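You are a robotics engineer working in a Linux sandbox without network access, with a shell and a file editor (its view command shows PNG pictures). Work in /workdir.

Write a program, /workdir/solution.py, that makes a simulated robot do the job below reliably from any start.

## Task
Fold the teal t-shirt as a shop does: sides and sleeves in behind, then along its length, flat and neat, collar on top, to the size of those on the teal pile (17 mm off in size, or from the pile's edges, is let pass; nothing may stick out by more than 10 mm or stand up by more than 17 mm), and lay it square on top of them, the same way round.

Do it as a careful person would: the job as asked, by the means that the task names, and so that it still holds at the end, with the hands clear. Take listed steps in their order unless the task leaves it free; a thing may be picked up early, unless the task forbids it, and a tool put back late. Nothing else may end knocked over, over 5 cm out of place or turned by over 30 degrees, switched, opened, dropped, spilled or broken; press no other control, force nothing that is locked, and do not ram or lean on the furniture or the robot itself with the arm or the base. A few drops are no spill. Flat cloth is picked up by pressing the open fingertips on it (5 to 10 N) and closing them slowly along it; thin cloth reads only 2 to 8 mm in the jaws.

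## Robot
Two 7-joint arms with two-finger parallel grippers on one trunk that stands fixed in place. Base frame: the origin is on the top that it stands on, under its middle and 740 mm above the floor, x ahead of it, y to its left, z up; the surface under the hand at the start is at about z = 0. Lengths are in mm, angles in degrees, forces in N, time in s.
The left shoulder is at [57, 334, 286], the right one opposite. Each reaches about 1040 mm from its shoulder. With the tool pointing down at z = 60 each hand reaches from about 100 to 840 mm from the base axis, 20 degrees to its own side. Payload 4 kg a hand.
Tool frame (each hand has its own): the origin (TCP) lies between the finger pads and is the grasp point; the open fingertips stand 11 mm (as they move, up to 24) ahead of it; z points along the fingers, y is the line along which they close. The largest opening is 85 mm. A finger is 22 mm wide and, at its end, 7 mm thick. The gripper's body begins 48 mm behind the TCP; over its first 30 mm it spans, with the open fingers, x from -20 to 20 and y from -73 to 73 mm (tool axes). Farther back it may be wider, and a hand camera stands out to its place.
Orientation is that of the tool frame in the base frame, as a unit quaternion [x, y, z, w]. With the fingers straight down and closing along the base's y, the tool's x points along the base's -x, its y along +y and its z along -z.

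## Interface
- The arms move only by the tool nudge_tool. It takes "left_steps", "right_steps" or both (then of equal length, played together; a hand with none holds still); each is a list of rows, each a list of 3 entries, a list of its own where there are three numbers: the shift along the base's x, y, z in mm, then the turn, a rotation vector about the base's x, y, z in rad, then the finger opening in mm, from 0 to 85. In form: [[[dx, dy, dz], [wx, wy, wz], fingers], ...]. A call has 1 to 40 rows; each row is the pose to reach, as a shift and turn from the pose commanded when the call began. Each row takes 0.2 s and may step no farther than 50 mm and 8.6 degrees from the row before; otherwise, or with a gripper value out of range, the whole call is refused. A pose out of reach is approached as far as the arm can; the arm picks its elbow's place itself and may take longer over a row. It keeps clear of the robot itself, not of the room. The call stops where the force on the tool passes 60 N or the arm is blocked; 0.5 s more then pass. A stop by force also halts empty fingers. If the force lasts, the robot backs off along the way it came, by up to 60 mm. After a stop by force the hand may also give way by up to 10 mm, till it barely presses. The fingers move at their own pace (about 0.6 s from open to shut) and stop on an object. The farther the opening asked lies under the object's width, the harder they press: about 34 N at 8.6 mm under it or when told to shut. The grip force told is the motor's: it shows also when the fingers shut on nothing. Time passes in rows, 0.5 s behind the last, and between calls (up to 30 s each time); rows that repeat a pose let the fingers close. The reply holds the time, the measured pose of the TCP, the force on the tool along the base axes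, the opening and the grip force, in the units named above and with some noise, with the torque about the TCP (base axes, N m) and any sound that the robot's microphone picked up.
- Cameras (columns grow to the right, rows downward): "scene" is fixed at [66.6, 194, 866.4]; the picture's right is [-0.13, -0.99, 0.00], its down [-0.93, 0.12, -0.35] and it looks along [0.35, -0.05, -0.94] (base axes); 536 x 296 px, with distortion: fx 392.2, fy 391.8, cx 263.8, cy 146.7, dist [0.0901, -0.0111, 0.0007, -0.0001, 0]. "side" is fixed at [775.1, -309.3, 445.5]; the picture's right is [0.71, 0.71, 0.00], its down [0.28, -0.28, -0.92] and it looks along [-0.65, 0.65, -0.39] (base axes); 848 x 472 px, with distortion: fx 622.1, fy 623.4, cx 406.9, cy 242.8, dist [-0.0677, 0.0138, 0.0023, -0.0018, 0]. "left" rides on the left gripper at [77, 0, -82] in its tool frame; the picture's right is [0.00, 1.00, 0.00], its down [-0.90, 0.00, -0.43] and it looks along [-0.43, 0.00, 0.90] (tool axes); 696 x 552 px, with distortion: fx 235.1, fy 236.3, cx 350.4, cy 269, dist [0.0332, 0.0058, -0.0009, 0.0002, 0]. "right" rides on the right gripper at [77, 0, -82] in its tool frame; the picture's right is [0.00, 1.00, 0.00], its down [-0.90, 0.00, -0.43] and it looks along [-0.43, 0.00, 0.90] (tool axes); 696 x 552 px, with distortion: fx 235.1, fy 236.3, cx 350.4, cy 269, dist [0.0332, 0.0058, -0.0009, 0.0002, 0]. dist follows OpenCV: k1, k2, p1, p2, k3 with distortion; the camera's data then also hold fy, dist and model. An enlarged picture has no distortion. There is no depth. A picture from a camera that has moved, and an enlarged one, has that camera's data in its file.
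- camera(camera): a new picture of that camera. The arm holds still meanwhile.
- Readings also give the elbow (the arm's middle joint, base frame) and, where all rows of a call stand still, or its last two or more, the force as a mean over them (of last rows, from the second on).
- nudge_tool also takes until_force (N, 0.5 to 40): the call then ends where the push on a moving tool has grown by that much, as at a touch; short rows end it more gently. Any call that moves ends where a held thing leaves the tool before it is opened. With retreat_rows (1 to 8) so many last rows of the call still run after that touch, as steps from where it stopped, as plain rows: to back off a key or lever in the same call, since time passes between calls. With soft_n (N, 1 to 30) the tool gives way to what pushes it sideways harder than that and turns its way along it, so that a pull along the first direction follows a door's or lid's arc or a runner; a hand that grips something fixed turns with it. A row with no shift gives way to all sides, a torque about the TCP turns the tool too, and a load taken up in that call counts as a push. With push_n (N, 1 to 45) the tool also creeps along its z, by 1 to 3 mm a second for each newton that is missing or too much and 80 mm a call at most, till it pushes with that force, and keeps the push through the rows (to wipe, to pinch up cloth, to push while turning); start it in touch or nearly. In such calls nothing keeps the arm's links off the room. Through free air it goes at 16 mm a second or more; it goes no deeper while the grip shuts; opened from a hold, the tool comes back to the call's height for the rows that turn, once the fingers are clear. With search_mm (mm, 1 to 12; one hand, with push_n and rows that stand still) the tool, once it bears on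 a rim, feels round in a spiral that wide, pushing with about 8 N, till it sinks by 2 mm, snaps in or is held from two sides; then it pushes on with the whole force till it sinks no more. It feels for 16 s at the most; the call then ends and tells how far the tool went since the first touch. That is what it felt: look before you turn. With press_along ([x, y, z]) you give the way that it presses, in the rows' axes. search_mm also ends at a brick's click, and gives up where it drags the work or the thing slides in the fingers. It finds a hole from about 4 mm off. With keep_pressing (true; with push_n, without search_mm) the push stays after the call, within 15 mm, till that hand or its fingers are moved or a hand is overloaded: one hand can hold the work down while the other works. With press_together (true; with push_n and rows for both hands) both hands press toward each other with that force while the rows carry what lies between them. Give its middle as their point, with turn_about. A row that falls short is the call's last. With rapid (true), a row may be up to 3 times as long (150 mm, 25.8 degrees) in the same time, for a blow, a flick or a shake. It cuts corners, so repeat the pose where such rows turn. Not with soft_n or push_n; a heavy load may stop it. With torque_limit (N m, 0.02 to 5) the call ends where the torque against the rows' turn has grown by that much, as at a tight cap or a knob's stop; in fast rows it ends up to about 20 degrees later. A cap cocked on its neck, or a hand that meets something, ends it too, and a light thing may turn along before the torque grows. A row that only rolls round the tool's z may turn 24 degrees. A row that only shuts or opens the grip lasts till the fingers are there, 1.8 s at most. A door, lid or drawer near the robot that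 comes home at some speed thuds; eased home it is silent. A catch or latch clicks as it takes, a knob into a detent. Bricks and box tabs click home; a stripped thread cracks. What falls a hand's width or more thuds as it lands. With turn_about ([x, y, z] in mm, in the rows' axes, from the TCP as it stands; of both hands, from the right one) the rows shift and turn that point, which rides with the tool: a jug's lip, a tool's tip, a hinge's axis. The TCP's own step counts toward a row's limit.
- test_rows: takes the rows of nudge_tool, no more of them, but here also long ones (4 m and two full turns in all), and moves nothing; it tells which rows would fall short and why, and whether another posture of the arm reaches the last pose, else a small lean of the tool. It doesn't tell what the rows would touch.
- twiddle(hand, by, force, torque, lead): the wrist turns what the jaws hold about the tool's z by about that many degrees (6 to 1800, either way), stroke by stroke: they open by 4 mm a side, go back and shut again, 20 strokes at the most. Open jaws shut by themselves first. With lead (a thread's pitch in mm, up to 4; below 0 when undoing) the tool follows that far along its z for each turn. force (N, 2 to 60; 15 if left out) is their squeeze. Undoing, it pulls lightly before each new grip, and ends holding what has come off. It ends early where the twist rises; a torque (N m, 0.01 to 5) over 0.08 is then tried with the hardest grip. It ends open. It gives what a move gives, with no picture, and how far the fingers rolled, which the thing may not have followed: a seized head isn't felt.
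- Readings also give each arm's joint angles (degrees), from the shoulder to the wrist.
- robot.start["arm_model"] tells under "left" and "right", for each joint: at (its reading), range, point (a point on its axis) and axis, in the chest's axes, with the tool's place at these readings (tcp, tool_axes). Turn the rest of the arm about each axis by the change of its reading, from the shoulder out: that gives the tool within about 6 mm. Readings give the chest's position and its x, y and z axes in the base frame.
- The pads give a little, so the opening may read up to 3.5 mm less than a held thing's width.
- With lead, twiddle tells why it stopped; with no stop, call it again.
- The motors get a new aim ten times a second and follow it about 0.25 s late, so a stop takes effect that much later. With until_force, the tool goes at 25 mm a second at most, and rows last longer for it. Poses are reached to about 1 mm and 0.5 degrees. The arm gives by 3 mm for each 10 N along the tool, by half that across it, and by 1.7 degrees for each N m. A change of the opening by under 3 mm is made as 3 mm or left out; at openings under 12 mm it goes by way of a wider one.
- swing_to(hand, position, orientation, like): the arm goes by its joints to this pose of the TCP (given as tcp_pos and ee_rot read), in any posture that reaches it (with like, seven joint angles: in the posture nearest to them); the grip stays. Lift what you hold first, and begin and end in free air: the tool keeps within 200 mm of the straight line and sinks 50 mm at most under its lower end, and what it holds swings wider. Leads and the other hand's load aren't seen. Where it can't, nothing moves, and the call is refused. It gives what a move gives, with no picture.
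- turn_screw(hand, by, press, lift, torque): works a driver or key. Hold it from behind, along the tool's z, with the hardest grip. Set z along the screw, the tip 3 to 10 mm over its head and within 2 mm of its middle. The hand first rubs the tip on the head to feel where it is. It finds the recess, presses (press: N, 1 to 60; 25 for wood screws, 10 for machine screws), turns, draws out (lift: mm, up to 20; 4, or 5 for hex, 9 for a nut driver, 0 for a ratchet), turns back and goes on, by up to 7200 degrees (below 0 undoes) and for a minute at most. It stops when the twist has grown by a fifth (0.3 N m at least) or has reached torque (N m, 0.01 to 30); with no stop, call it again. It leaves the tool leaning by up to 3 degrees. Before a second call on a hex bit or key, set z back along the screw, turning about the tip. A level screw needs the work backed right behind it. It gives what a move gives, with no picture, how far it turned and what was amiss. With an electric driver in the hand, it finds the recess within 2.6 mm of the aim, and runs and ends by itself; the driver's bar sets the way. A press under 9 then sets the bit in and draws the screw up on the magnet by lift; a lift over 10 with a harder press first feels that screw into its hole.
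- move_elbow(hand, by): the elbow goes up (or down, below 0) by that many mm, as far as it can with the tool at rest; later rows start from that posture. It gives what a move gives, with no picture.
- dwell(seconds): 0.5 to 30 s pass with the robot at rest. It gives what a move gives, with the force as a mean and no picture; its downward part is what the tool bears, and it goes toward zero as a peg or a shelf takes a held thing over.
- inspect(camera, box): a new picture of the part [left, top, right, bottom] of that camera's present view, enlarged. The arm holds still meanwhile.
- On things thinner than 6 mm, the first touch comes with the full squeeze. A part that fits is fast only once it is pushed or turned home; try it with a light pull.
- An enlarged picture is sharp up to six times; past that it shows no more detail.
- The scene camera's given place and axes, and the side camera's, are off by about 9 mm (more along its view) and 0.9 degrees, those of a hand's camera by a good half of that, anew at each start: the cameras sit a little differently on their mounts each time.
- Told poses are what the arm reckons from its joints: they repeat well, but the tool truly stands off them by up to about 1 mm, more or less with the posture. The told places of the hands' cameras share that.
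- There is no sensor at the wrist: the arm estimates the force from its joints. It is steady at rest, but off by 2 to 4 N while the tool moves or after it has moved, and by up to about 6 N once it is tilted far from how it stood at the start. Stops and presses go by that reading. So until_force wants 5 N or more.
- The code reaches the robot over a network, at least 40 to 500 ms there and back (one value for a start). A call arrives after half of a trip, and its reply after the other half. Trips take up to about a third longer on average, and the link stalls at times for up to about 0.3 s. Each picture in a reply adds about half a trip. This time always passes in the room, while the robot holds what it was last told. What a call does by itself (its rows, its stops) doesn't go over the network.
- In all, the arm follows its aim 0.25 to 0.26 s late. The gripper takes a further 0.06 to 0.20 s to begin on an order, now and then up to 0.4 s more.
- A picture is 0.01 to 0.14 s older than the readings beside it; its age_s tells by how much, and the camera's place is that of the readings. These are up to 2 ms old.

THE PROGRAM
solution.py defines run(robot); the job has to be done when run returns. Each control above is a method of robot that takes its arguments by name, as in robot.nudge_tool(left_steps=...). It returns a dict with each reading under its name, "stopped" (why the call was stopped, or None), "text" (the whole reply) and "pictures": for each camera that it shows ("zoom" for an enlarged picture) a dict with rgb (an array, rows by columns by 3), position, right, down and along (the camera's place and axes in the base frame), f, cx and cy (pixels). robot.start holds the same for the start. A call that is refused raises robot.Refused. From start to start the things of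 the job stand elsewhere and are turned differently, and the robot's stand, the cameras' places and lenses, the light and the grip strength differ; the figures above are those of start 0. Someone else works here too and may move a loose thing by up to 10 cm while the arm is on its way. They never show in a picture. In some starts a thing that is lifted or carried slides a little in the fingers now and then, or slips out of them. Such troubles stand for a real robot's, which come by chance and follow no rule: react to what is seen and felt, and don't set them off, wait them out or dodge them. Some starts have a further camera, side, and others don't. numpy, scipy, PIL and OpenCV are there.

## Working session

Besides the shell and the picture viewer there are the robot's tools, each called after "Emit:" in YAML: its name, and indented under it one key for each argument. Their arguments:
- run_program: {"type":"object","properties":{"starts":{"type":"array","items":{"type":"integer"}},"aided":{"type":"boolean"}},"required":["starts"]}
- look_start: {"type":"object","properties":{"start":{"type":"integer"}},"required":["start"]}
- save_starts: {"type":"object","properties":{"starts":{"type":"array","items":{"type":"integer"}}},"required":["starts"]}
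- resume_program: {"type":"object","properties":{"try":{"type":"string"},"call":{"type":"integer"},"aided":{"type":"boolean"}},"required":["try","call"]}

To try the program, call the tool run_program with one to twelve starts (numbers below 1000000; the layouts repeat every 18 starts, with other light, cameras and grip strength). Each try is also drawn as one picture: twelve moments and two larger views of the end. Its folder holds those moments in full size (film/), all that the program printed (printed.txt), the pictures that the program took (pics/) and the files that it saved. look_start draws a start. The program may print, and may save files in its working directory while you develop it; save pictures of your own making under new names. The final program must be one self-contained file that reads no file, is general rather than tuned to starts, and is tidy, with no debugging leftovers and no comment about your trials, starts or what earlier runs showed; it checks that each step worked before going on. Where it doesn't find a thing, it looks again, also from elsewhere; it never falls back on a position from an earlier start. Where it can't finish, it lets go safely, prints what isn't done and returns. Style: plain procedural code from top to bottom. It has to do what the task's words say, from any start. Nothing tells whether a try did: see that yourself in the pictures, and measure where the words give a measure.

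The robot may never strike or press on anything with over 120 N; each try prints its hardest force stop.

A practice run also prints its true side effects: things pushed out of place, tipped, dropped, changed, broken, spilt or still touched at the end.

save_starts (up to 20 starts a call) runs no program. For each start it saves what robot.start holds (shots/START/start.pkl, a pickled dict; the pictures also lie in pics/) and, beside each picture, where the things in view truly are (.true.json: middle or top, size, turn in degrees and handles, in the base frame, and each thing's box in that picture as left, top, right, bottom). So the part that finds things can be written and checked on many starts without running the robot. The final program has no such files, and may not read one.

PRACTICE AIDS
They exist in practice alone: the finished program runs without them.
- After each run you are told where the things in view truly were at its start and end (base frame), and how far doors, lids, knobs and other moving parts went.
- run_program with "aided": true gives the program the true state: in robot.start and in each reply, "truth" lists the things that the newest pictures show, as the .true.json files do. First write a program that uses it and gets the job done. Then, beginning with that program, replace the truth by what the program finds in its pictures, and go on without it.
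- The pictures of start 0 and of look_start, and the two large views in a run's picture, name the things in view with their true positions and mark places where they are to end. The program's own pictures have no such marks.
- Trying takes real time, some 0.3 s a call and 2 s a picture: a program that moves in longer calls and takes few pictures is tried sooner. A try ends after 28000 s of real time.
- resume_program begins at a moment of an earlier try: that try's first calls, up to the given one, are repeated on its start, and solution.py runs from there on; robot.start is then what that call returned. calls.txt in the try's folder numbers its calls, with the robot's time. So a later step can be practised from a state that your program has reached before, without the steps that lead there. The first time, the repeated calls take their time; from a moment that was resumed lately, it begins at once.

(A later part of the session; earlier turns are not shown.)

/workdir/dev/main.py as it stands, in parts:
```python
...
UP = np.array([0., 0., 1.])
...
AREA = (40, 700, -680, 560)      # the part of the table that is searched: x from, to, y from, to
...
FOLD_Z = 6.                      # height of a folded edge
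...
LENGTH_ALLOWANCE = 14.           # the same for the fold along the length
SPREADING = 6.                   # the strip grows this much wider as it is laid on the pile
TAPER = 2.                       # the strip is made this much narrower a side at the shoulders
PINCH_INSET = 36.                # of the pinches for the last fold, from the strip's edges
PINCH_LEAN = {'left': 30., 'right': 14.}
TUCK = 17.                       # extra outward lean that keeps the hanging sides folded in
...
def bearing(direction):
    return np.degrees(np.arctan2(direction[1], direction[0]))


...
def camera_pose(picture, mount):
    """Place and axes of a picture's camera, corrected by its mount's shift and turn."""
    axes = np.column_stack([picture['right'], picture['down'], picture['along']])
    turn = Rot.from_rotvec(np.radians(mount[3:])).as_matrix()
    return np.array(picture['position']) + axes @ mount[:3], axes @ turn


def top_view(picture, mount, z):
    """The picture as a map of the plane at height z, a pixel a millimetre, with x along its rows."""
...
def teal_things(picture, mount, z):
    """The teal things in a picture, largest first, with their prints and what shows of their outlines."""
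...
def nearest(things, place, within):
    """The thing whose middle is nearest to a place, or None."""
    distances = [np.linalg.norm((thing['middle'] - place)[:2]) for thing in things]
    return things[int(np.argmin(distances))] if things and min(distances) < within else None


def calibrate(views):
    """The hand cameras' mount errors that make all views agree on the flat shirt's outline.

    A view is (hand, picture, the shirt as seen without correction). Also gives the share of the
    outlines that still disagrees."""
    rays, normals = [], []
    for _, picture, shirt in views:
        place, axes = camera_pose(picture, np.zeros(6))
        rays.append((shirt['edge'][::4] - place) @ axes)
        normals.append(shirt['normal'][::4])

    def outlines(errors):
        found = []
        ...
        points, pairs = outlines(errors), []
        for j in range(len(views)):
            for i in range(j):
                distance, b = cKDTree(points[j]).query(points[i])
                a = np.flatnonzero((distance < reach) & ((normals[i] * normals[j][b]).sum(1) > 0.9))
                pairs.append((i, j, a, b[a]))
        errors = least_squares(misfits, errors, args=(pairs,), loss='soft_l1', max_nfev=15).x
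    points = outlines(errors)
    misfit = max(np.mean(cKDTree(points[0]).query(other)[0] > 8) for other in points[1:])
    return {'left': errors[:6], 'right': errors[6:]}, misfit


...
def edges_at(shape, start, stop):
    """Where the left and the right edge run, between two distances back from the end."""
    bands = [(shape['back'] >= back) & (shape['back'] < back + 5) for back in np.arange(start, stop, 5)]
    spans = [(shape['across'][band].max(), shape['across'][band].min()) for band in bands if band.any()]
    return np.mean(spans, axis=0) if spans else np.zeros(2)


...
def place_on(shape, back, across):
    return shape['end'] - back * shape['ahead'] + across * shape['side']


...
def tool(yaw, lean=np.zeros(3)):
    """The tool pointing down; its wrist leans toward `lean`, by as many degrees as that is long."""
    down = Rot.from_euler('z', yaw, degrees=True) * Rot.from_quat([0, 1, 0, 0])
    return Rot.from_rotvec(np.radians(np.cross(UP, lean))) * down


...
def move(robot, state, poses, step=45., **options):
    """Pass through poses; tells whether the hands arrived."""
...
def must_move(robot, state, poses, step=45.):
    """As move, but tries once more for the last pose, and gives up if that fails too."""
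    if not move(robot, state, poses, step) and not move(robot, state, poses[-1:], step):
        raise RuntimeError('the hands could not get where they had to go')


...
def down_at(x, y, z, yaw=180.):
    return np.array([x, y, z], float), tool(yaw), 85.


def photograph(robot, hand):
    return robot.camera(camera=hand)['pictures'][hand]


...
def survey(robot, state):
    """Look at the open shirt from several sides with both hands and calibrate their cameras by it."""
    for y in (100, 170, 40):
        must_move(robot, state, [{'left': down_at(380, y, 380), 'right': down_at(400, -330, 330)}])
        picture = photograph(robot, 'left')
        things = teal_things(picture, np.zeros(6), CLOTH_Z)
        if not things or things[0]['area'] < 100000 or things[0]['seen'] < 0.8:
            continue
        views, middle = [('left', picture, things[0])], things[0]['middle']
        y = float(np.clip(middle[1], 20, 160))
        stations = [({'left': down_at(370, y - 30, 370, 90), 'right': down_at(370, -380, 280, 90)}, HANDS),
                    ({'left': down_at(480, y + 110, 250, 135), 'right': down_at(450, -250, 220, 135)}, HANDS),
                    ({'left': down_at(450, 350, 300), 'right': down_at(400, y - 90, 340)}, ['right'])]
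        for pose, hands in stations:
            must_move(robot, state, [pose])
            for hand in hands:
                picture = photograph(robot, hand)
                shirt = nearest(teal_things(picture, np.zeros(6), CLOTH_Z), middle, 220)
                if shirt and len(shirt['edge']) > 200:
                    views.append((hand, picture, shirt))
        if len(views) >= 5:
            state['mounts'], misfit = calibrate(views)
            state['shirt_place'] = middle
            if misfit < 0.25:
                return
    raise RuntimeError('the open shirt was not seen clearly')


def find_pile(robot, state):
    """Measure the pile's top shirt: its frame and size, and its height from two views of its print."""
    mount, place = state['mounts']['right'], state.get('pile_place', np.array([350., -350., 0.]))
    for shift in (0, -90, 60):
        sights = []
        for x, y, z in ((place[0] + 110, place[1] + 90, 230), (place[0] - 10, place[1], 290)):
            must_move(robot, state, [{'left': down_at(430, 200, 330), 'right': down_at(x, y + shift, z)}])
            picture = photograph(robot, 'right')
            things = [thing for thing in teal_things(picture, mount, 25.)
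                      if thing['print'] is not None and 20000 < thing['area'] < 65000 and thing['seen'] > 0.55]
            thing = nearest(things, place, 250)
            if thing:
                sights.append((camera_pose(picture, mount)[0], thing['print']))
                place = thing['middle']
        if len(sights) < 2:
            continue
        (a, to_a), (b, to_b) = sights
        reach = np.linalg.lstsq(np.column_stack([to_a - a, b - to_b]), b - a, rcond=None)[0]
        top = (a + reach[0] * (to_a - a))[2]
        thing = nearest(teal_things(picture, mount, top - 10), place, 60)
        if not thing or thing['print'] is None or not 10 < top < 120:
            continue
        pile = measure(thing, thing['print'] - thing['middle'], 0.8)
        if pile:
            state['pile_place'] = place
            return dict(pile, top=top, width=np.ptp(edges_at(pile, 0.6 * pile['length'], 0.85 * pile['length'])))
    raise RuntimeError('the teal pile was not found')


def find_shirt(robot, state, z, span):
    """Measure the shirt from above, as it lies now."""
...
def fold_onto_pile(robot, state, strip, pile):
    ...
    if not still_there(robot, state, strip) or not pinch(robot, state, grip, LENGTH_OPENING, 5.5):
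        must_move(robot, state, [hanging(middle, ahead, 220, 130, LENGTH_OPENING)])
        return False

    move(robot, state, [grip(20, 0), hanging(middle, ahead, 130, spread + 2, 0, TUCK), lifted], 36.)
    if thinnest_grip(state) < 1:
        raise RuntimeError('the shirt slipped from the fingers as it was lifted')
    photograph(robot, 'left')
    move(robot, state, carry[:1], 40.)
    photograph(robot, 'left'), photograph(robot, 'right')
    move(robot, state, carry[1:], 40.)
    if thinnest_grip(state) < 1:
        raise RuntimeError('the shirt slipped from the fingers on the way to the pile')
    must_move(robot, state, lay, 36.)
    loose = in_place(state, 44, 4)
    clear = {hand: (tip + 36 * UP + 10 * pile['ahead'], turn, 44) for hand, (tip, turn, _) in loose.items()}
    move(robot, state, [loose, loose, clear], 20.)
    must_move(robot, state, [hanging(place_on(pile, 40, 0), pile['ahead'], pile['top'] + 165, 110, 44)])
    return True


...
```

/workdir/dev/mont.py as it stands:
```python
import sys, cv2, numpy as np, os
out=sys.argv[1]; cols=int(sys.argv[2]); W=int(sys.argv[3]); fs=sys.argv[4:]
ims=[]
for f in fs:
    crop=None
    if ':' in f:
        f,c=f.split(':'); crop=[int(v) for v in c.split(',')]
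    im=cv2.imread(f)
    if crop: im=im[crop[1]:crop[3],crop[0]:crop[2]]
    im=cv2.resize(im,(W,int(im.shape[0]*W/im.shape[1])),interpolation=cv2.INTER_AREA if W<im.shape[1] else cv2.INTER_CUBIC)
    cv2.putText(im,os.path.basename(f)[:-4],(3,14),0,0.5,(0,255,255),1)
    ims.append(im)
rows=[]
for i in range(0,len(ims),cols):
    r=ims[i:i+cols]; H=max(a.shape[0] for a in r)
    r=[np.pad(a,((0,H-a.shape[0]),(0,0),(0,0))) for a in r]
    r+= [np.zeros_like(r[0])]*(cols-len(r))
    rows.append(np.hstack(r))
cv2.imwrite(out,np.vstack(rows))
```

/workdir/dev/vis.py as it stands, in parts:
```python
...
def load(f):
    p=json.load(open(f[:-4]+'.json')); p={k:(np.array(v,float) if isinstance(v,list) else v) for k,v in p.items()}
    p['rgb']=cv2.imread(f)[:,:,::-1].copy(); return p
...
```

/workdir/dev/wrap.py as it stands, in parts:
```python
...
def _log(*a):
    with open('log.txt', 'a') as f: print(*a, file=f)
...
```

View /tmp/a.png

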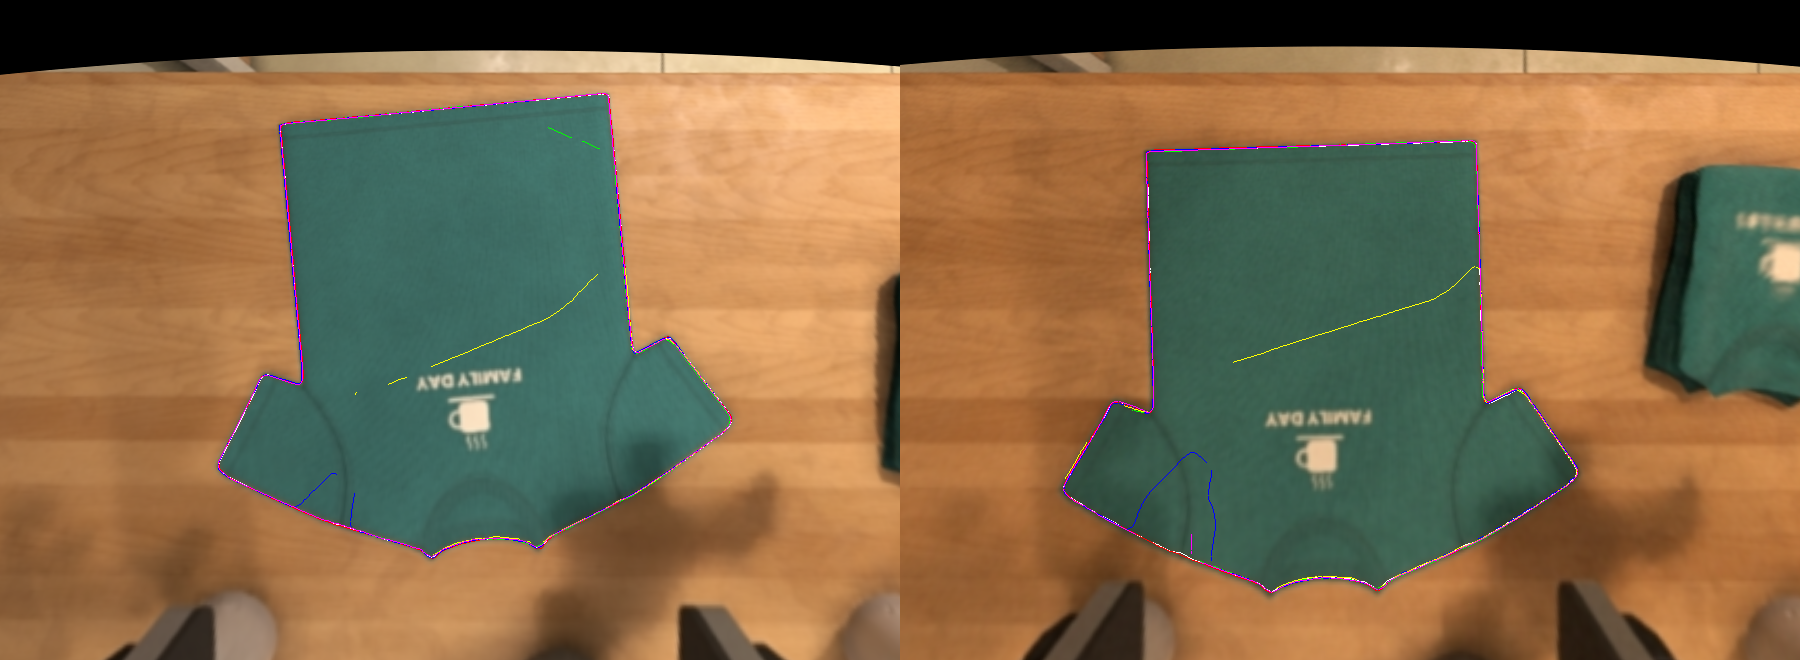

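```bash
cd /workdir; cat > dev/t5.py <<'E'
import sys,glob,pickle; sys.path.insert(0,'dev')
from vis import load
from main import *
ims=[]
for s in (377,376):
    mounts,pile=pickle.load(open('runs/009_start%d/state.pkl'%s,'rb'))
    fs=sorted(glob.glob('runs/009_start%d/pics/*right.png'%s))
    print(fs)
    row=[]
    for f in fs[4:6]+fs[8:10]:
        p=load(f); th=nearest(teal_things(p,mounts['right'],25.),pile['middle'],100)
        im=np.clip(top_view(p,mounts['right'],25),0,255).astype(np.uint8)[:,:,::-1].copy()
        for q in th['edge']: im[int(q[0]-AREA[0]),int(q[1]-AREA[2])]=255
        q=th['print']; cv2.circle(im,(int(q[1]-AREA[2]),int(q[0]-AREA[0])),3,(0,0,255),-1)
        row.append(im[100:520,60:500][::-1,::-1]); print(f,th['print'],p['position'])
    ims.append(np.hstack(row))
cv2.imwrite('/tmp/a.png',np.vstack(ims))
E
python dev/t5.py
```

```text
['runs/009_start377/pics/000_right.png', 'runs/009_start377/pics/010_right.png', 'runs/009_start377/pics/013_right.png', 'runs/009_start377/pics/016_right.png', 'runs/009_start377/pics/019_right.png', 'runs/009_start377/pics/021_right.png', 'runs/009_start377/pics/028_right.png', 'runs/009_start377/pics/044_right.png', 'runs/009_start377/pics/057_right.png', 'runs/009_start377/pics/060_right.png', 'runs/009_start377/pics/065_right.png', 'runs/009_start377/pics/075_right.png', 'runs/009_start377/pics/082_right.png']
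runs/009_start377/pics/019_right.png [ 371.41523342 -419.08927109   25.        ] [ 535.2 -257.5  333.9]
runs/009_start377/pics/021_right.png [ 358.88286581 -404.15542077   25.        ] [ 415.2 -349.2  393.5]
runs/009_start377/pics/057_right.png [ 354.51838369 -406.11649072   25.        ] [ 513.3 -293.3  333.1]
runs/009_start377/pics/060_right.png [ 359.6979405  -403.02440885   25.        ] [ 393.1 -383.3  393.7]
['runs/009_start376/pics/000_right.png', 'runs/009_start376/pics/010_right.png', 'runs/009_start376/pics/013_right.png', 'runs/009_start376/pics/016_right.png', 'runs/009_start376/pics/019_right.png', 'runs/009_start376/pics/021_right.png', 'runs/009_start376/pics/024_right.png', 'runs/009_start376/pics/026_right.png', 'runs/009_start376/pics/032_right.png', 'runs/009_start376/pics/047_right.png', 'runs/009_start376/pics/060_right.png', 'runs/009_start376/pics/063_right.png', 'runs/009_start376/pics/068_right.png', 'runs/009_start376/pics/078_right.png', 'runs/009_start376/pics/085_right.png']
runs/009_start376/pics/019_right.png [ 392.35103734 -419.18091286   25.        ] [ 538.7 -259.3  335.2]
runs/009_start376/pics/021_right.png [ 376.42258308 -413.49206949   25.        ] [ 418.2 -351.6  394.8]Traceback (most recent call last):
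  File "/workdir/dev/t5.py", line 13, in <module>
    for q in th['edge']: im[int(q[0]-AREA[0]),int(q[1]-AREA[2])]=255
             ~~^^^^^^^^
TypeError: 'NoneType' object is not subscriptable
```

View /tmp/a.png

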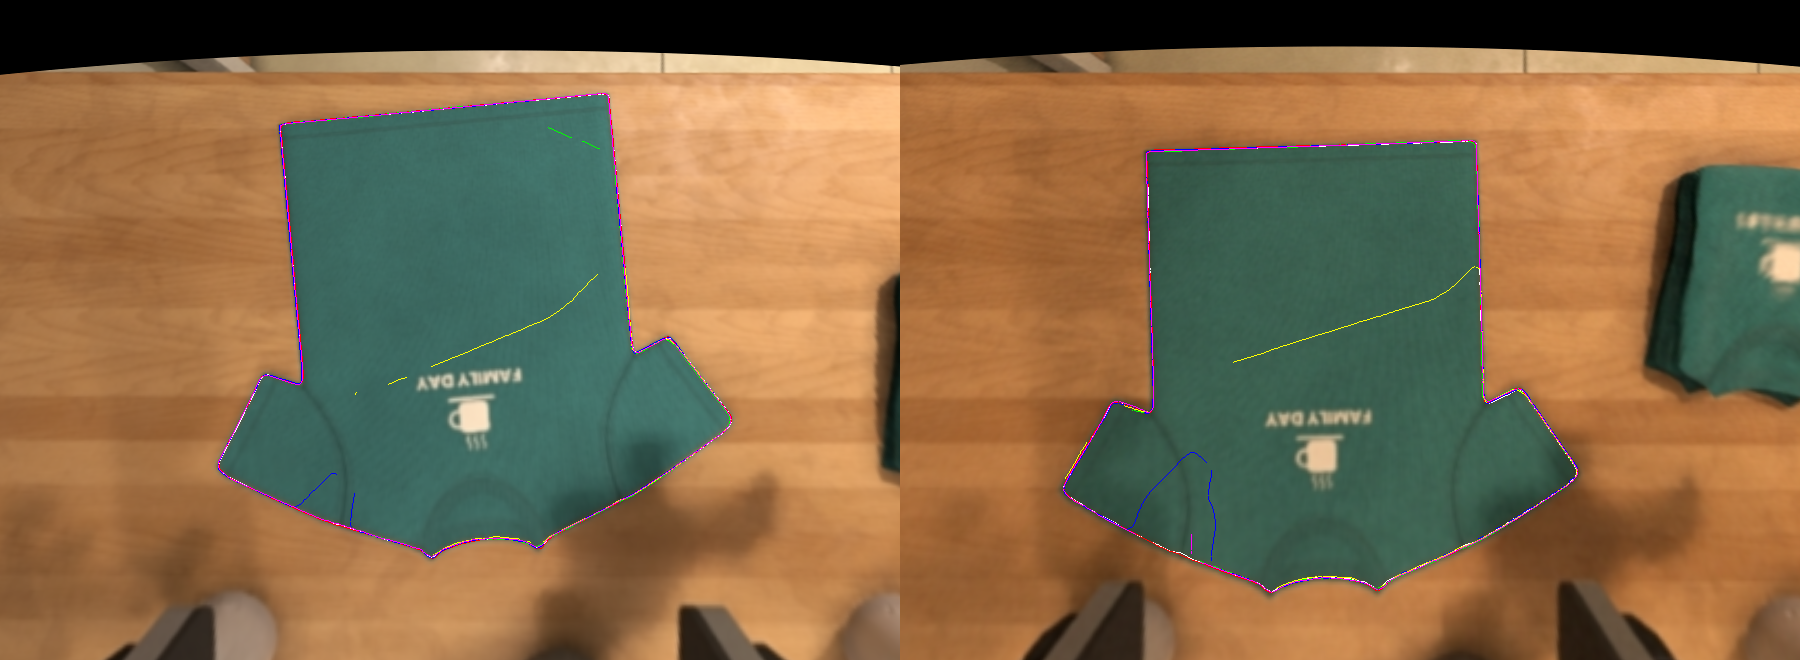

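```bash
cd /workdir; cat > dev/t5.py <<'E'
import sys,glob,pickle; sys.path.insert(0,'dev')
from vis import load
from main import *
ims=[]
for s,ns in ((377,(19,21,57,60)),(376,(19,21,60,63))):
    mounts,pile=pickle.load(open('runs/009_start%d/state.pkl'%s,'rb'))
    row=[]
    for n in ns:
        f='runs/009_start%d/pics/%03d_right.png'%(s,n)
        p=load(f); th=nearest(teal_things(p,mounts['right'],25.),pile['middle'],100)
        im=np.clip(top_view(p,mounts['right'],25),0,255).astype(np.uint8)[:,:,::-1].copy()
        for q in th['edge']: im[int(q[0]-AREA[0]),int(q[1]-AREA[2])]=255
        q=th['print']; cv2.circle(im,(int(q[1]-AREA[2]),int(q[0]-AREA[0])),3,(0,0,255),-1)
        row.append(im[100:520,60:500][::-1,::-1])
    ims.append(np.hstack(row))
cv2.imwrite('/tmp/a.png',np.vstack(ims))
E
python dev/t5.py
```

```text
(no output)
```

View /tmp/a.png

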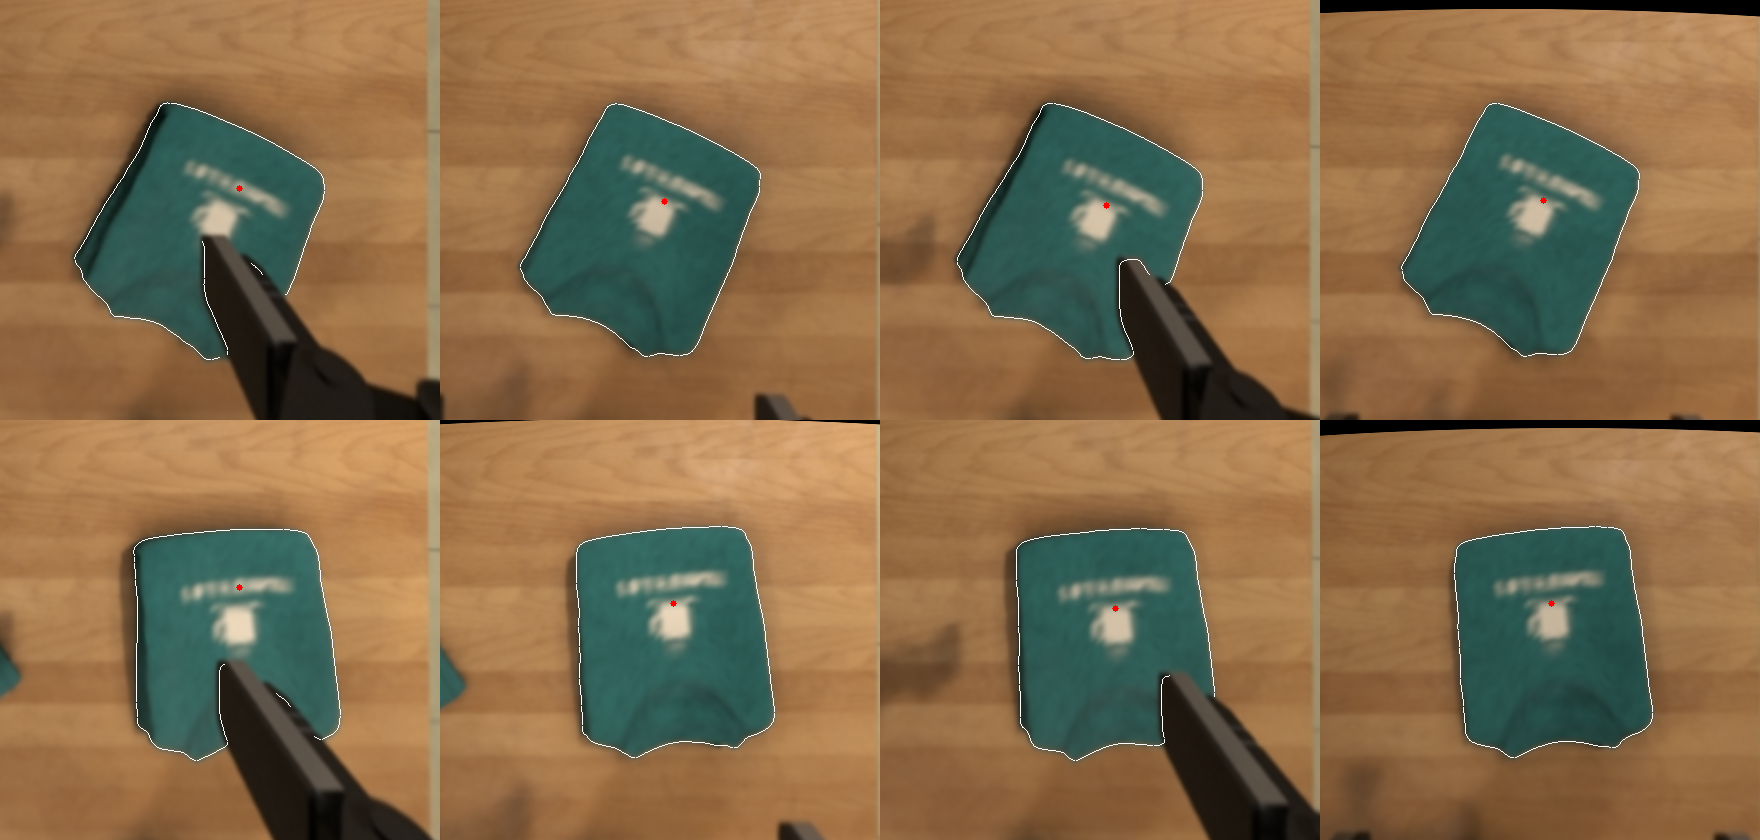

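```bash
cd /workdir; F=""; for s in 379 370; do F="$F $(ls runs/009_start$s/pics/*.png | tail -4 | head -3)"; done; echo $F; python dev/mont.py /tmp/a.png 3 620 $F
```

```text
runs/009_start379/pics/070_left.png runs/009_start379/pics/073_left.png runs/009_start379/pics/074_right.png runs/009_start370/pics/074_left.png runs/009_start370/pics/076_left.png runs/009_start370/pics/077_right.png
```

View /tmp/a.png

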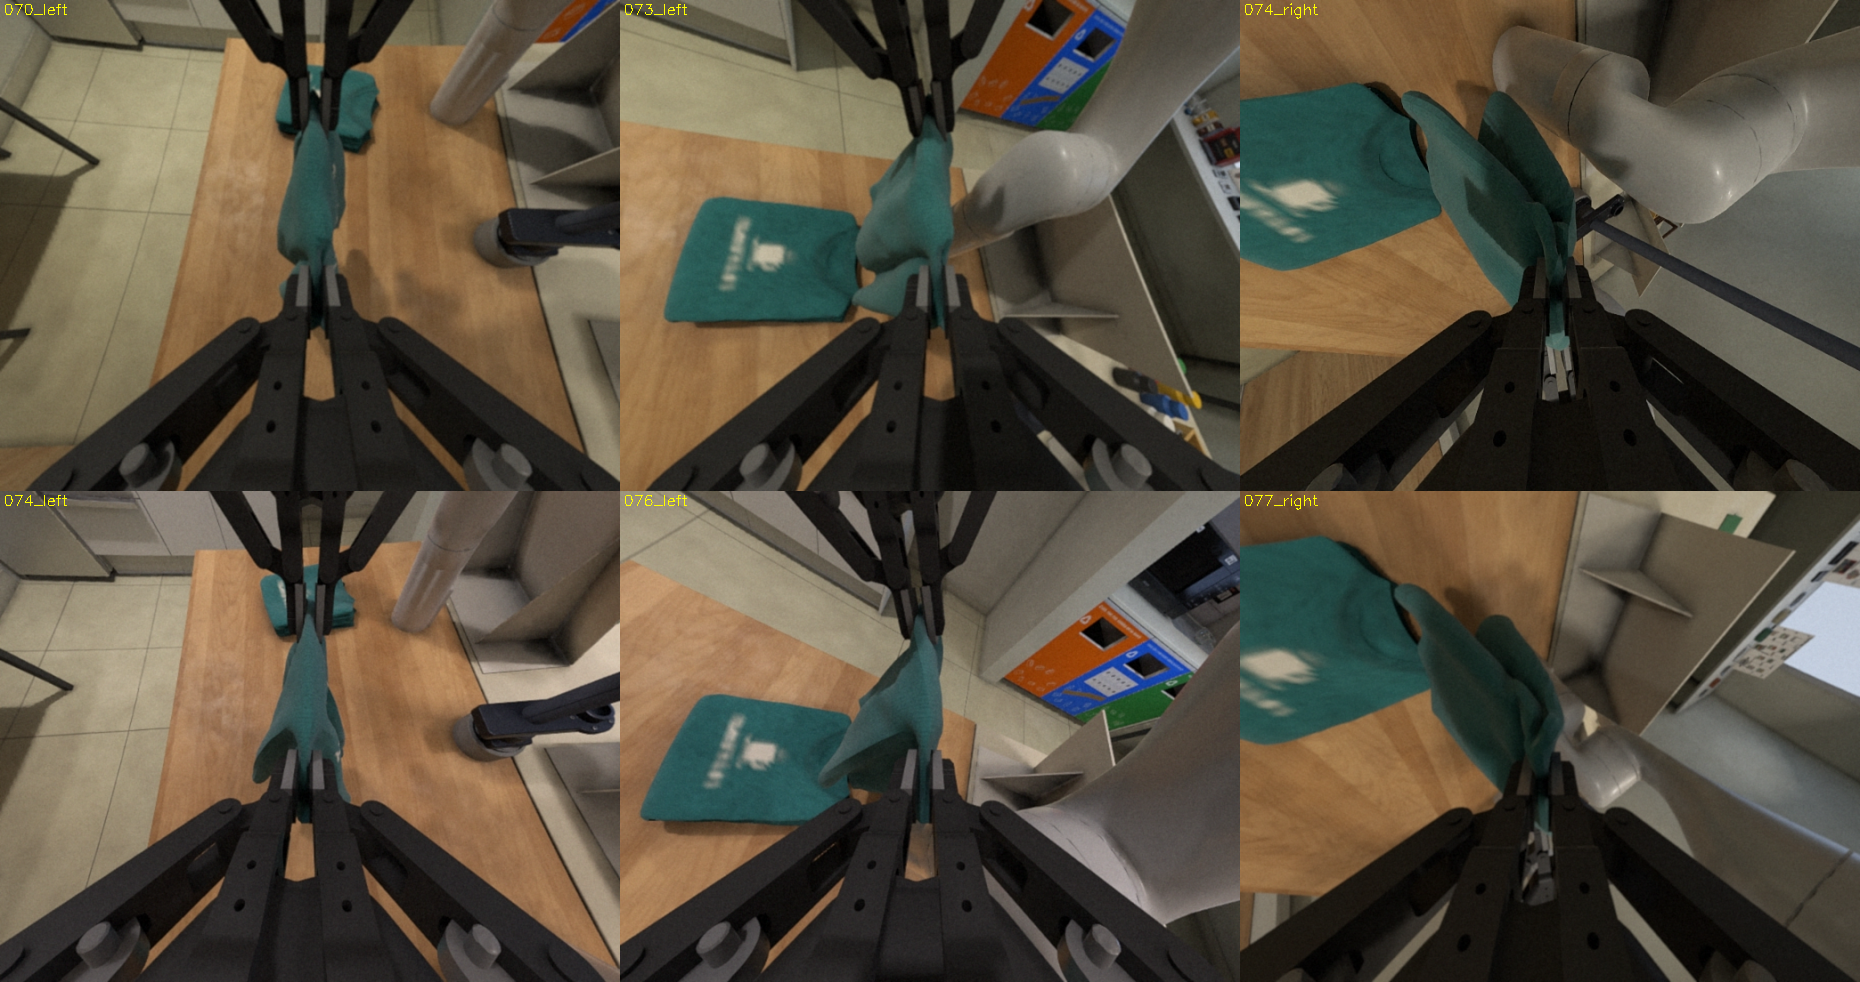

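```bash
cd /workdir; python - <<'E'
s=open('dev/main.py').read()
s=s.replace("""    A view is (hand, picture, the shirt as seen without correction). Also gives the share of the
    outlines that still disagrees.\"\"\"""","""    A view is (hand, picture, the shirt as seen without correction). Also gives the share of the
    last view's outline that still disagrees with the first.\"\"\"""")
s=s.replace("""    misfit = max(np.mean(cKDTree(points[0]).query(other)[0] > 8) for other in points[1:])
""","""    misfit = np.mean(cKDTree(points[0]).query(points[-1])[0] > 6)
""")
old=s[s.index("    for shift in (0, -90, 60):"):s.index("        thing = nearest(teal_things(picture, mount, top - 10)")]
new='''    for shift in (0, -60, 60, 0):
        sights = []
        for aside in (140, 0):
            x, y = np.clip(place[:2] + (shift - 10, aside), (220, -520), (520, -100))
            must_move(robot, state, [{'left': down_at(430, 200, 330), 'right': down_at(x, y, 290)}])
            picture = photograph(robot, 'right')
            things = [thing for thing in teal_things(picture, mount, 25.)
                      if thing['print'] is not None and 20000 < thing['area'] < 65000 and thing['seen'] > 0.7]
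            thing = nearest(things, place, 250)
            if thing:
                sights.append((camera_pose(picture, mount)[0], thing['print']))
                place = thing['middle']
        if len(sights) < 2:
            continue
        (a, to_a), (b, to_b) = sights
        reach = np.linalg.lstsq(np.column_stack([to_a - a, b - to_b]), b - a, rcond=None)[0]
        top = (a + reach[0] * (to_a - a))[2]
        if np.linalg.norm(a + reach[0] * (to_a - a) - b - reach[1] * (to_b - b)) > 5:
            continue
'''
s=s.replace(old,new)
s=s.replace("""    photograph(robot, 'left')
    move(robot, state, carry[:1], 40.)
    photograph(robot, 'left'), photograph(robot, 'right')
""","""    move(robot, state, carry[:1], 40.)
    photograph(robot, 'left')
""")
s=s.replace("""    must_move(robot, state, lay, 36.)
""","""    must_move(robot, state, lay[:2], 36.)
    photograph(robot, 'left')
    must_move(robot, state, lay[2:], 36.)
""")
s=s.replace("SPREADING = 6. ","SPREADING = 4. ").replace("PINCH_INSET = 36.","PINCH_INSET = 30.")
open('dev/main.py','w').write(s)
E
cat > dev/var.py <<'E'
PAT_STRIP = False
def _pats(robot, state, paths, turn, low, high):
    """paths: hand -> list of points"""
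    n = len(next(iter(paths.values())))
    def at(i, z): return {h: (p[i] * [1, 1, 0] + z * UP, turn, 0.) for h, p in paths.items()}
    move(robot, state, [at(0, high + 60), at(0, high)])
    poses = []
    for i in range(n): poses += [at(i, high), at(i, low), at(i, low), at(i, low), at(i, high)]
    move(robot, state, poses, 48.)
    move(robot, state, [at(n - 1, high + 60)])
def _top(robot, tag):
    T = robot.truth.get('shirt')
    if T: _log('## TOP', tag, T['top_z'], T['centre'])
_fs = fold_sides
def fold_sides(robot, state, pile):
    strip = _fs(robot, state, pile)
    if PAT_STRIP:
        turn = tool(180 + bearing(strip['ahead']))
        for k, sign in ((1, -1), (0, 1)):
            paths = {h: [place_on(strip, b, edges_at(strip, b - 15, b + 15)[k] - sign * 12) for b in b0 + 26 * np.arange(8)] for h, b0 in (('left', 14), ('right', 226))}
            _pats(robot, state, paths, turn, 1., 34.)
        strip = find_shirt(robot, state, FOLD_Z, 0.85)
    return strip
def _stereo(robot, state, pile, tag):
    for a in (-75, 75, 0):
        p = place_on(pile, pile['length'] / 2 + 15, a)
        move(robot, state, [{'right': down_at(p[0], p[1], pile['top'] + 150, 180 + bearing(pile['ahead']))}])
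        photograph(robot, 'right')
    _top(robot, tag)
_cr = check_result
def check_result(robot, state, pile):
    _cr(robot, state, pile)
    _stereo(robot, state, pile, 'before')
    turn = tool(180 + bearing(pile['ahead'])); top = pile['top']; w = pile['width'] / 2
    groups = {'left': [place_on(pile, b, w - 14) for b in np.linspace(14, 195, 8)],
              'right': [place_on(pile, b, 14 - w) for b in np.linspace(14, 195, 8)],
              'far': [place_on(pile, 14, a) for a in np.linspace(-60, 60, 7)]}
    for name, pts in groups.items():
        _pats(robot, state, {'right': pts}, turn, top + 12, top + 55)
        photograph(robot, 'right'); _top(robot, name)
    _stereo(robot, state, pile, 'after')
    return _cr(robot, state, pile)
_B = dict(PINCH_INSET=24., TUCK=19.); _C = dict(PAT_STRIP=True)
_VARIANTS = {0: _B, 3: _B, 6: _B, 9: _B, 1: _C, 4: _C, 7: _C, 10: _C}
E
cat dev/main.py dev/wrap.py dev/var.py > solution.py; python -c "import solution"
```

```text
(no output)
```

Emit:
run_program:
  starts: [540,541,542,543,544,545,546,547,548,549,550,557]
  aided: true

```text
start 540: the program ran to its end; ended at 198 s after 88 calls; force stops 0; side effects: none; picture: runs/010_start540/film.png
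truly, at the start (base frame, mm): teal t-shirt middle [371.0, 119.0, 2.0], its own corners (two of the hem, then the upper outer ends) [[597.0, -54.0, 2.0], [608.0, 278.0, 2.0], [264.0, 375.0, 3.0], [248.0, -129.0, 3.0]], the middle of its top edge [168.0, 126.0, 2.0], 100% lying open; folded teal t-shirt middle [419.0, -300.0, 31.0], turned 110.0 degrees; folded teal t-shirt middle [406.0, -298.0, 10.0], turned 107.0 degrees
truly, at the end (base frame, mm): teal t-shirt middle [430.0, -293.0, 53.0], its own corners (two of the hem, then the upper outer ends) [[349.0, -369.0, 48.0], [327.0, -281.0, 49.0], [389.0, -350.0, 55.0], [382.0, -286.0, 49.0]], the middle of its top edge [321.0, -335.0, 43.0], 30% lying open; folded teal t-shirt middle [419.0, -300.0, 31.0], turned 110.0 degrees; folded teal t-shirt middle [406.0, -298.0, 10.0], turned 107.0 degrees
Not done as asked: the shirt lies on the pile, but its width is +19 mm off the pile's

start 541: the program ran to its end; ended at 224 s after 96 calls; force stops 0; side effects: none; picture: runs/010_start541/film.png
truly, at the start (base frame, mm): teal t-shirt middle [301.0, 131.0, 2.0], its own corners (two of the hem, then the upper outer ends) [[541.0, -24.0, 2.0], [524.0, 308.0, 2.0], [174.0, 377.0, 3.0], [199.0, -127.0, 3.0]], the middle of its top edge [98.0, 120.0, 2.0], 100% lying open; folded teal t-shirt middle [351.0, -311.0, 31.0], turned 80.0 degrees; folded teal t-shirt middle [343.0, -297.0, 10.0], turned 77.0 degrees
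truly, at the end (base frame, mm): teal t-shirt middle [365.0, -314.0, 53.0], its own corners (two of the hem, then the upper outer ends) [[275.0, -323.0, 44.0], [284.0, -239.0, 46.0], [300.0, -338.0, 65.0], [317.0, -322.0, 50.0]], the middle of its top edge [245.0, -304.0, 46.0], 31% lying open; folded teal t-shirt middle [351.0, -311.0, 31.0], turned 80.0 degrees; folded teal t-shirt middle [343.0, -297.0, 10.0], turned 77.0 degrees
Not done as asked: the shirt lies on the pile, but its length is +18 mm off the pile's

start 542: the program ran to its end; ended at 182 s after 88 calls; force stops 0; side effects: none; picture: runs/010_start542/film.png
truly, at the start (base frame, mm): teal t-shirt middle [339.0, 79.0, 2.0], its own corners (two of the hem, then the upper outer ends) [[542.0, -121.0, 2.0], [593.0, 208.0, 2.0], [265.0, 346.0, 3.0], [187.0, -153.0, 3.0]], the middle of its top edge [139.0, 110.0, 2.0], 100% lying open; folded teal t-shirt middle [335.0, -401.0, 31.0], turned 86.0 degrees; folded teal t-shirt middle [326.0, -388.0, 10.0], turned 83.0 degrees
truly, at the end (base frame, mm): teal t-shirt middle [346.0, -398.0, 53.0], its own corners (two of the hem, then the upper outer ends) [[241.0, -428.0, 45.0], [266.0, -349.0, 51.0], [283.0, -439.0, 55.0], [302.0, -379.0, 47.0]], the middle of its top edge [228.0, -398.0, 43.0], 29% lying open; folded teal t-shirt middle [335.0, -401.0, 31.0], turned 86.0 degrees; folded teal t-shirt middle [326.0, -388.0, 10.0], turned 83.0 degrees
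Not done as asked: the shirt lies on the pile, but its length is +17 mm off the pile's

start 543: the program ran to its end; ended at 179 s after 88 calls; force stops 0; side effects: none; picture: runs/010_start543/film.png
truly, at the start (base frame, mm): teal t-shirt middle [387.0, 34.0, 2.0], its own corners (two of the hem, then the upper outer ends) [[614.0, -139.0, 2.0], [623.0, 194.0, 2.0], [279.0, 289.0, 3.0], [266.0, -215.0, 3.0]], the middle of its top edge [184.0, 39.0, 2.0], 100% lying open; folded teal t-shirt middle [342.0, -345.0, 31.0], turned 117.0 degrees; folded teal t-shirt middle [330.0, -340.0, 10.0], turned 115.0 degrees
truly, at the end (base frame, mm): teal t-shirt middle [352.0, -340.0, 54.0], its own corners (two of the hem, then the upper outer ends) [[288.0, -436.0, 45.0], [240.0, -329.0, 45.0], [310.0, -400.0, 63.0], [321.0, -364.0, 48.0]], the middle of its top edge [249.0, -398.0, 43.0], 30% lying open; folded teal t-shirt middle [342.0, -345.0, 31.0], turned 117.0 degrees; folded teal t-shirt middle [330.0, -340.0, 10.0], turned 115.0 degrees
Not done as asked: the shirt lies on the pile, but its length is +18 mm off the pile's; its width is +19 mm off the pile's

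start 544: the program ran to its end; ended at 225 s after 96 calls; force stops 0; side effects: none; picture: runs/010_start544/film.png
truly, at the start (base frame, mm): teal t-shirt middle [322.0, 59.0, 2.0], its own corners (two of the hem, then the upper outer ends) [[537.0, -128.0, 2.0], [568.0, 203.0, 2.0], [232.0, 321.0, 3.0], [184.0, -181.0, 3.0]], the middle of its top edge [120.0, 79.0, 2.0], 100% lying open; folded teal t-shirt middle [312.0, -357.0, 31.0], turned 65.0 degrees; folded teal t-shirt middle [308.0, -351.0, 10.0], turned 62.0 degrees
truly, at the end (base frame, mm): teal t-shirt middle [327.0, -366.0, 53.0], its own corners (two of the hem, then the upper outer ends) [[211.0, -378.0, 46.0], [266.0, -283.0, 50.0], [266.0, -392.0, 57.0], [287.0, -351.0, 46.0]], the middle of its top edge [219.0, -320.0, 43.0], 30% lying open; folded teal t-shirt middle [312.0, -357.0, 31.0], turned 65.0 degrees; folded teal t-shirt middle [308.0, -351.0, 10.0], turned 62.0 degrees
The shirt is folded and lies square on the pile.

start 545: the program ran to its end; ended at 182 s after 88 calls; force stops 0; side effects: none; picture: runs/010_start545/film.png
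truly, at the start (base frame, mm): teal t-shirt middle [324.0, 143.0, 2.0], its own corners (two of the hem, then the upper outer ends) [[560.0, -17.0, 2.0], [550.0, 316.0, 2.0], [202.0, 391.0, 3.0], [219.0, -113.0, 2.0]], the middle of its top edge [121.0, 136.0, 2.0], 100% lying open; folded teal t-shirt middle [417.0, -292.0, 31.0], turned 85.0 degrees; folded teal t-shirt middle [408.0, -279.0, 10.0], turned 82.0 degrees
truly, at the end (base frame, mm): teal t-shirt middle [430.0, -299.0, 52.0], its own corners (two of the hem, then the upper outer ends) [[332.0, -340.0, 54.0], [340.0, -193.0, 50.0], [379.0, -315.0, 59.0], [367.0, -302.0, 52.0]], the middle of its top edge [312.0, -286.0, 43.0], 33% lying open; folded teal t-shirt middle [417.0, -292.0, 31.0], turned 85.0 degrees; folded teal t-shirt middle [408.0, -279.0, 10.0], turned 82.0 degrees
Not done as asked: the shirt lies on the pile, but its right edge is +21 mm from the pile's; its width is +37 mm off the pile's

start 546: the program ran to its end; ended at 177 s after 72 calls; force stops 0; side effects: none; picture: runs/010_start546/film.png
truly, at the start (base frame, mm): teal t-shirt middle [320.0, 54.0, 2.0], its own corners (two of the hem, then the upper outer ends) [[568.0, -87.0, 2.0], [532.0, 244.0, 2.0], [179.0, 293.0, 3.0], [235.0, -208.0, 2.0]], the middle of its top edge [118.0, 33.0, 2.0], 100% lying open; folded teal t-shirt middle [312.0, -365.0, 31.0], turned 117.0 degrees; folded teal t-shirt middle [300.0, -359.0, 10.0], turned 114.0 degrees
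truly, at the end (base frame, mm): teal t-shirt middle [340.0, -352.0, 57.0], its own corners (two of the hem, then the upper outer ends) [[288.0, -409.0, 46.0], [250.0, -352.0, 44.0], [313.0, -419.0, 67.0], [298.0, -347.0, 51.0]], the middle of its top edge [232.0, -402.0, 43.0], 29% lying open; folded teal t-shirt middle [312.0, -365.0, 31.0], turned 117.0 degrees; folded teal t-shirt middle [300.0, -359.0, 10.0], turned 114.0 degrees
Not done: the shirt is not folded onto the pile, because the hands could not get where they had to go

start 547: the program ran to its end; ended at 198 s after 96 calls; force stops 0; side effects: none; picture: runs/010_start547/film.png
truly, at the start (base frame, mm): teal t-shirt middle [352.0, 103.0, 2.0], its own corners (two of the hem, then the upper outer ends) [[584.0, -63.0, 2.0], [583.0, 270.0, 2.0], [236.0, 354.0, 3.0], [238.0, -150.0, 3.0]], the middle of its top edge [149.0, 102.0, 2.0], 100% lying open; folded teal t-shirt middle [321.0, -362.0, 31.0], turned 61.0 degrees; folded teal t-shirt middle [318.0, -355.0, 10.0], turned 58.0 degrees
truly, at the end (base frame, mm): teal t-shirt middle [332.0, -365.0, 52.0], its own corners (two of the hem, then the upper outer ends) [[237.0, -374.0, 52.0], [289.0, -263.0, 45.0], [270.0, -365.0, 56.0], [285.0, -346.0, 47.0]], the middle of its top edge [229.0, -299.0, 43.0], 33% lying open; folded teal t-shirt middle [321.0, -362.0, 31.0], turned 61.0 degrees; folded teal t-shirt middle [318.0, -355.0, 10.0], turned 58.0 degrees
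Not done as asked: the shirt lies on the pile, but its width is +22 mm off the pile's

start 548: the program ran to its end; ended at 166 s after 88 calls; force stops 0; side effects: none; picture: runs/010_start548/film.png
truly, at the start (base frame, mm): teal t-shirt middle [342.0, 27.0, 2.0], its own corners (two of the hem, then the upper outer ends) [[579.0, -131.0, 2.0], [567.0, 201.0, 2.0], [218.0, 275.0, 3.0], [234.0, -226.0, 4.0]], the middle of its top edge [139.0, 19.0, 2.0], 100% lying open; folded teal t-shirt middle [312.0, -354.0, 31.0], turned 76.0 degrees; folded teal t-shirt middle [304.0, -342.0, 10.0], turned 74.0 degrees
truly, at the end (base frame, mm): teal t-shirt middle [320.0, -356.0, 52.0], its own corners (two of the hem, then the upper outer ends) [[226.0, -371.0, 51.0], [246.0, -295.0, 56.0], [264.0, -370.0, 52.0], [270.0, -331.0, 47.0]], the middle of its top edge [206.0, -327.0, 43.0], 32% lying open; folded teal t-shirt middle [312.0, -354.0, 31.0], turned 76.0 degrees; folded teal t-shirt middle [304.0, -342.0, 10.0], turned 74.0 degrees
Not done as asked: the shirt lies on the pile, but its width is +23 mm off the pile's

start 549: the program ran to its end; ended at 186 s after 88 calls; force stops 0; side effects: none; picture: runs/010_start549/film.png
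truly, at the start (base frame, mm): teal t-shirt middle [299.0, 94.0, 2.0], its own corners (two of the hem, then the upper outer ends) [[538.0, -62.0, 2.0], [522.0, 271.0, 2.0], [172.0, 340.0, 3.0], [196.0, -164.0, 3.0]], the middle of its top edge [96.0, 84.0, 2.0], 100% lying open; folded teal t-shirt middle [339.0, -391.0, 31.0], turned 95.0 degrees; folded teal t-shirt middle [325.0, -388.0, 10.0], turned 93.0 degrees
truly, at the end (base frame, mm): teal t-shirt middle [350.0, -393.0, 52.0], its own corners (two of the hem, then the upper outer ends) [[250.0, -449.0, 52.0], [252.0, -333.0, 45.0], [313.0, -456.0, 57.0], [301.0, -364.0, 47.0]], the middle of its top edge [233.0, -420.0, 43.0], 30% lying open; folded teal t-shirt middle [339.0, -391.0, 31.0], turned 95.0 degrees; folded teal t-shirt middle [325.0, -388.0, 10.0], turned 93.0 degrees
Not done as asked: the shirt lies on the pile, but its width is +27 mm off the pile's

start 550: the program ran to its end; ended at 69 s after 35 calls; force stops 0; side effects: none; picture: runs/010_start550/film.png
truly, at the start (base frame, mm): teal t-shirt middle [301.0, 79.0, 2.0], its own corners (two of the hem, then the upper outer ends) [[515.0, -109.0, 2.0], [547.0, 223.0, 2.0], [211.0, 342.0, 3.0], [162.0, -161.0, 3.0]], the middle of its top edge [99.0, 99.0, 2.0], 100% lying open; folded teal t-shirt middle [317.0, -398.0, 31.0], turned 102.0 degrees; folded teal t-shirt middle [303.0, -398.0, 10.0], turned 99.0 degrees
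truly, at the end (base frame, mm): teal t-shirt middle [312.0, 143.0, 11.0], its own corners (two of the hem, then the upper outer ends) [[534.0, 74.0, 2.0], [544.0, 203.0, 2.0], [206.0, 321.0, 2.0], [204.0, 117.0, 1.0]], the middle of its top edge [116.0, 117.0, 12.0], 49% lying open; folded teal t-shirt middle [317.0, -398.0, 31.0], turned 102.0 degrees; folded teal t-shirt middle [303.0, -398.0, 10.0], turned 99.0 degrees
Not done: the shirt is not folded onto the pile, because the shirt was not found lying face up

start 557: the program ran to its end; ended at 175 s after 88 calls; force stops 0; side effects: none; picture: runs/010_start557/film.png
truly, at the start (base frame, mm): teal t-shirt middle [322.0, 71.0, 2.0], its own corners (two of the hem, then the upper outer ends) [[509.0, -144.0, 2.0], [586.0, 179.0, 2.0], [269.0, 343.0, 3.0], [152.0, -147.0, 3.0]], the middle of its top edge [125.0, 118.0, 2.0], 100% lying open; folded teal t-shirt middle [326.0, -382.0, 31.0], turned 65.0 degrees; folded teal t-shirt middle [322.0, -376.0, 10.0], turned 63.0 degrees
truly, at the end (base frame, mm): teal t-shirt middle [339.0, -384.0, 53.0], its own corners (two of the hem, then the upper outer ends) [[222.0, -397.0, 47.0], [284.0, -307.0, 50.0], [267.0, -381.0, 50.0], [307.0, -356.0, 47.0]], the middle of its top edge [228.0, -340.0, 43.0], 31% lying open; folded teal t-shirt middle [326.0, -382.0, 31.0], turned 65.0 degrees; folded teal t-shirt middle [322.0, -376.0, 10.0], turned 63.0 degrees
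Not done as asked: the shirt lies on the pile, but its length is +17 mm off the pile's; its width is +19 mm off the pile's
```

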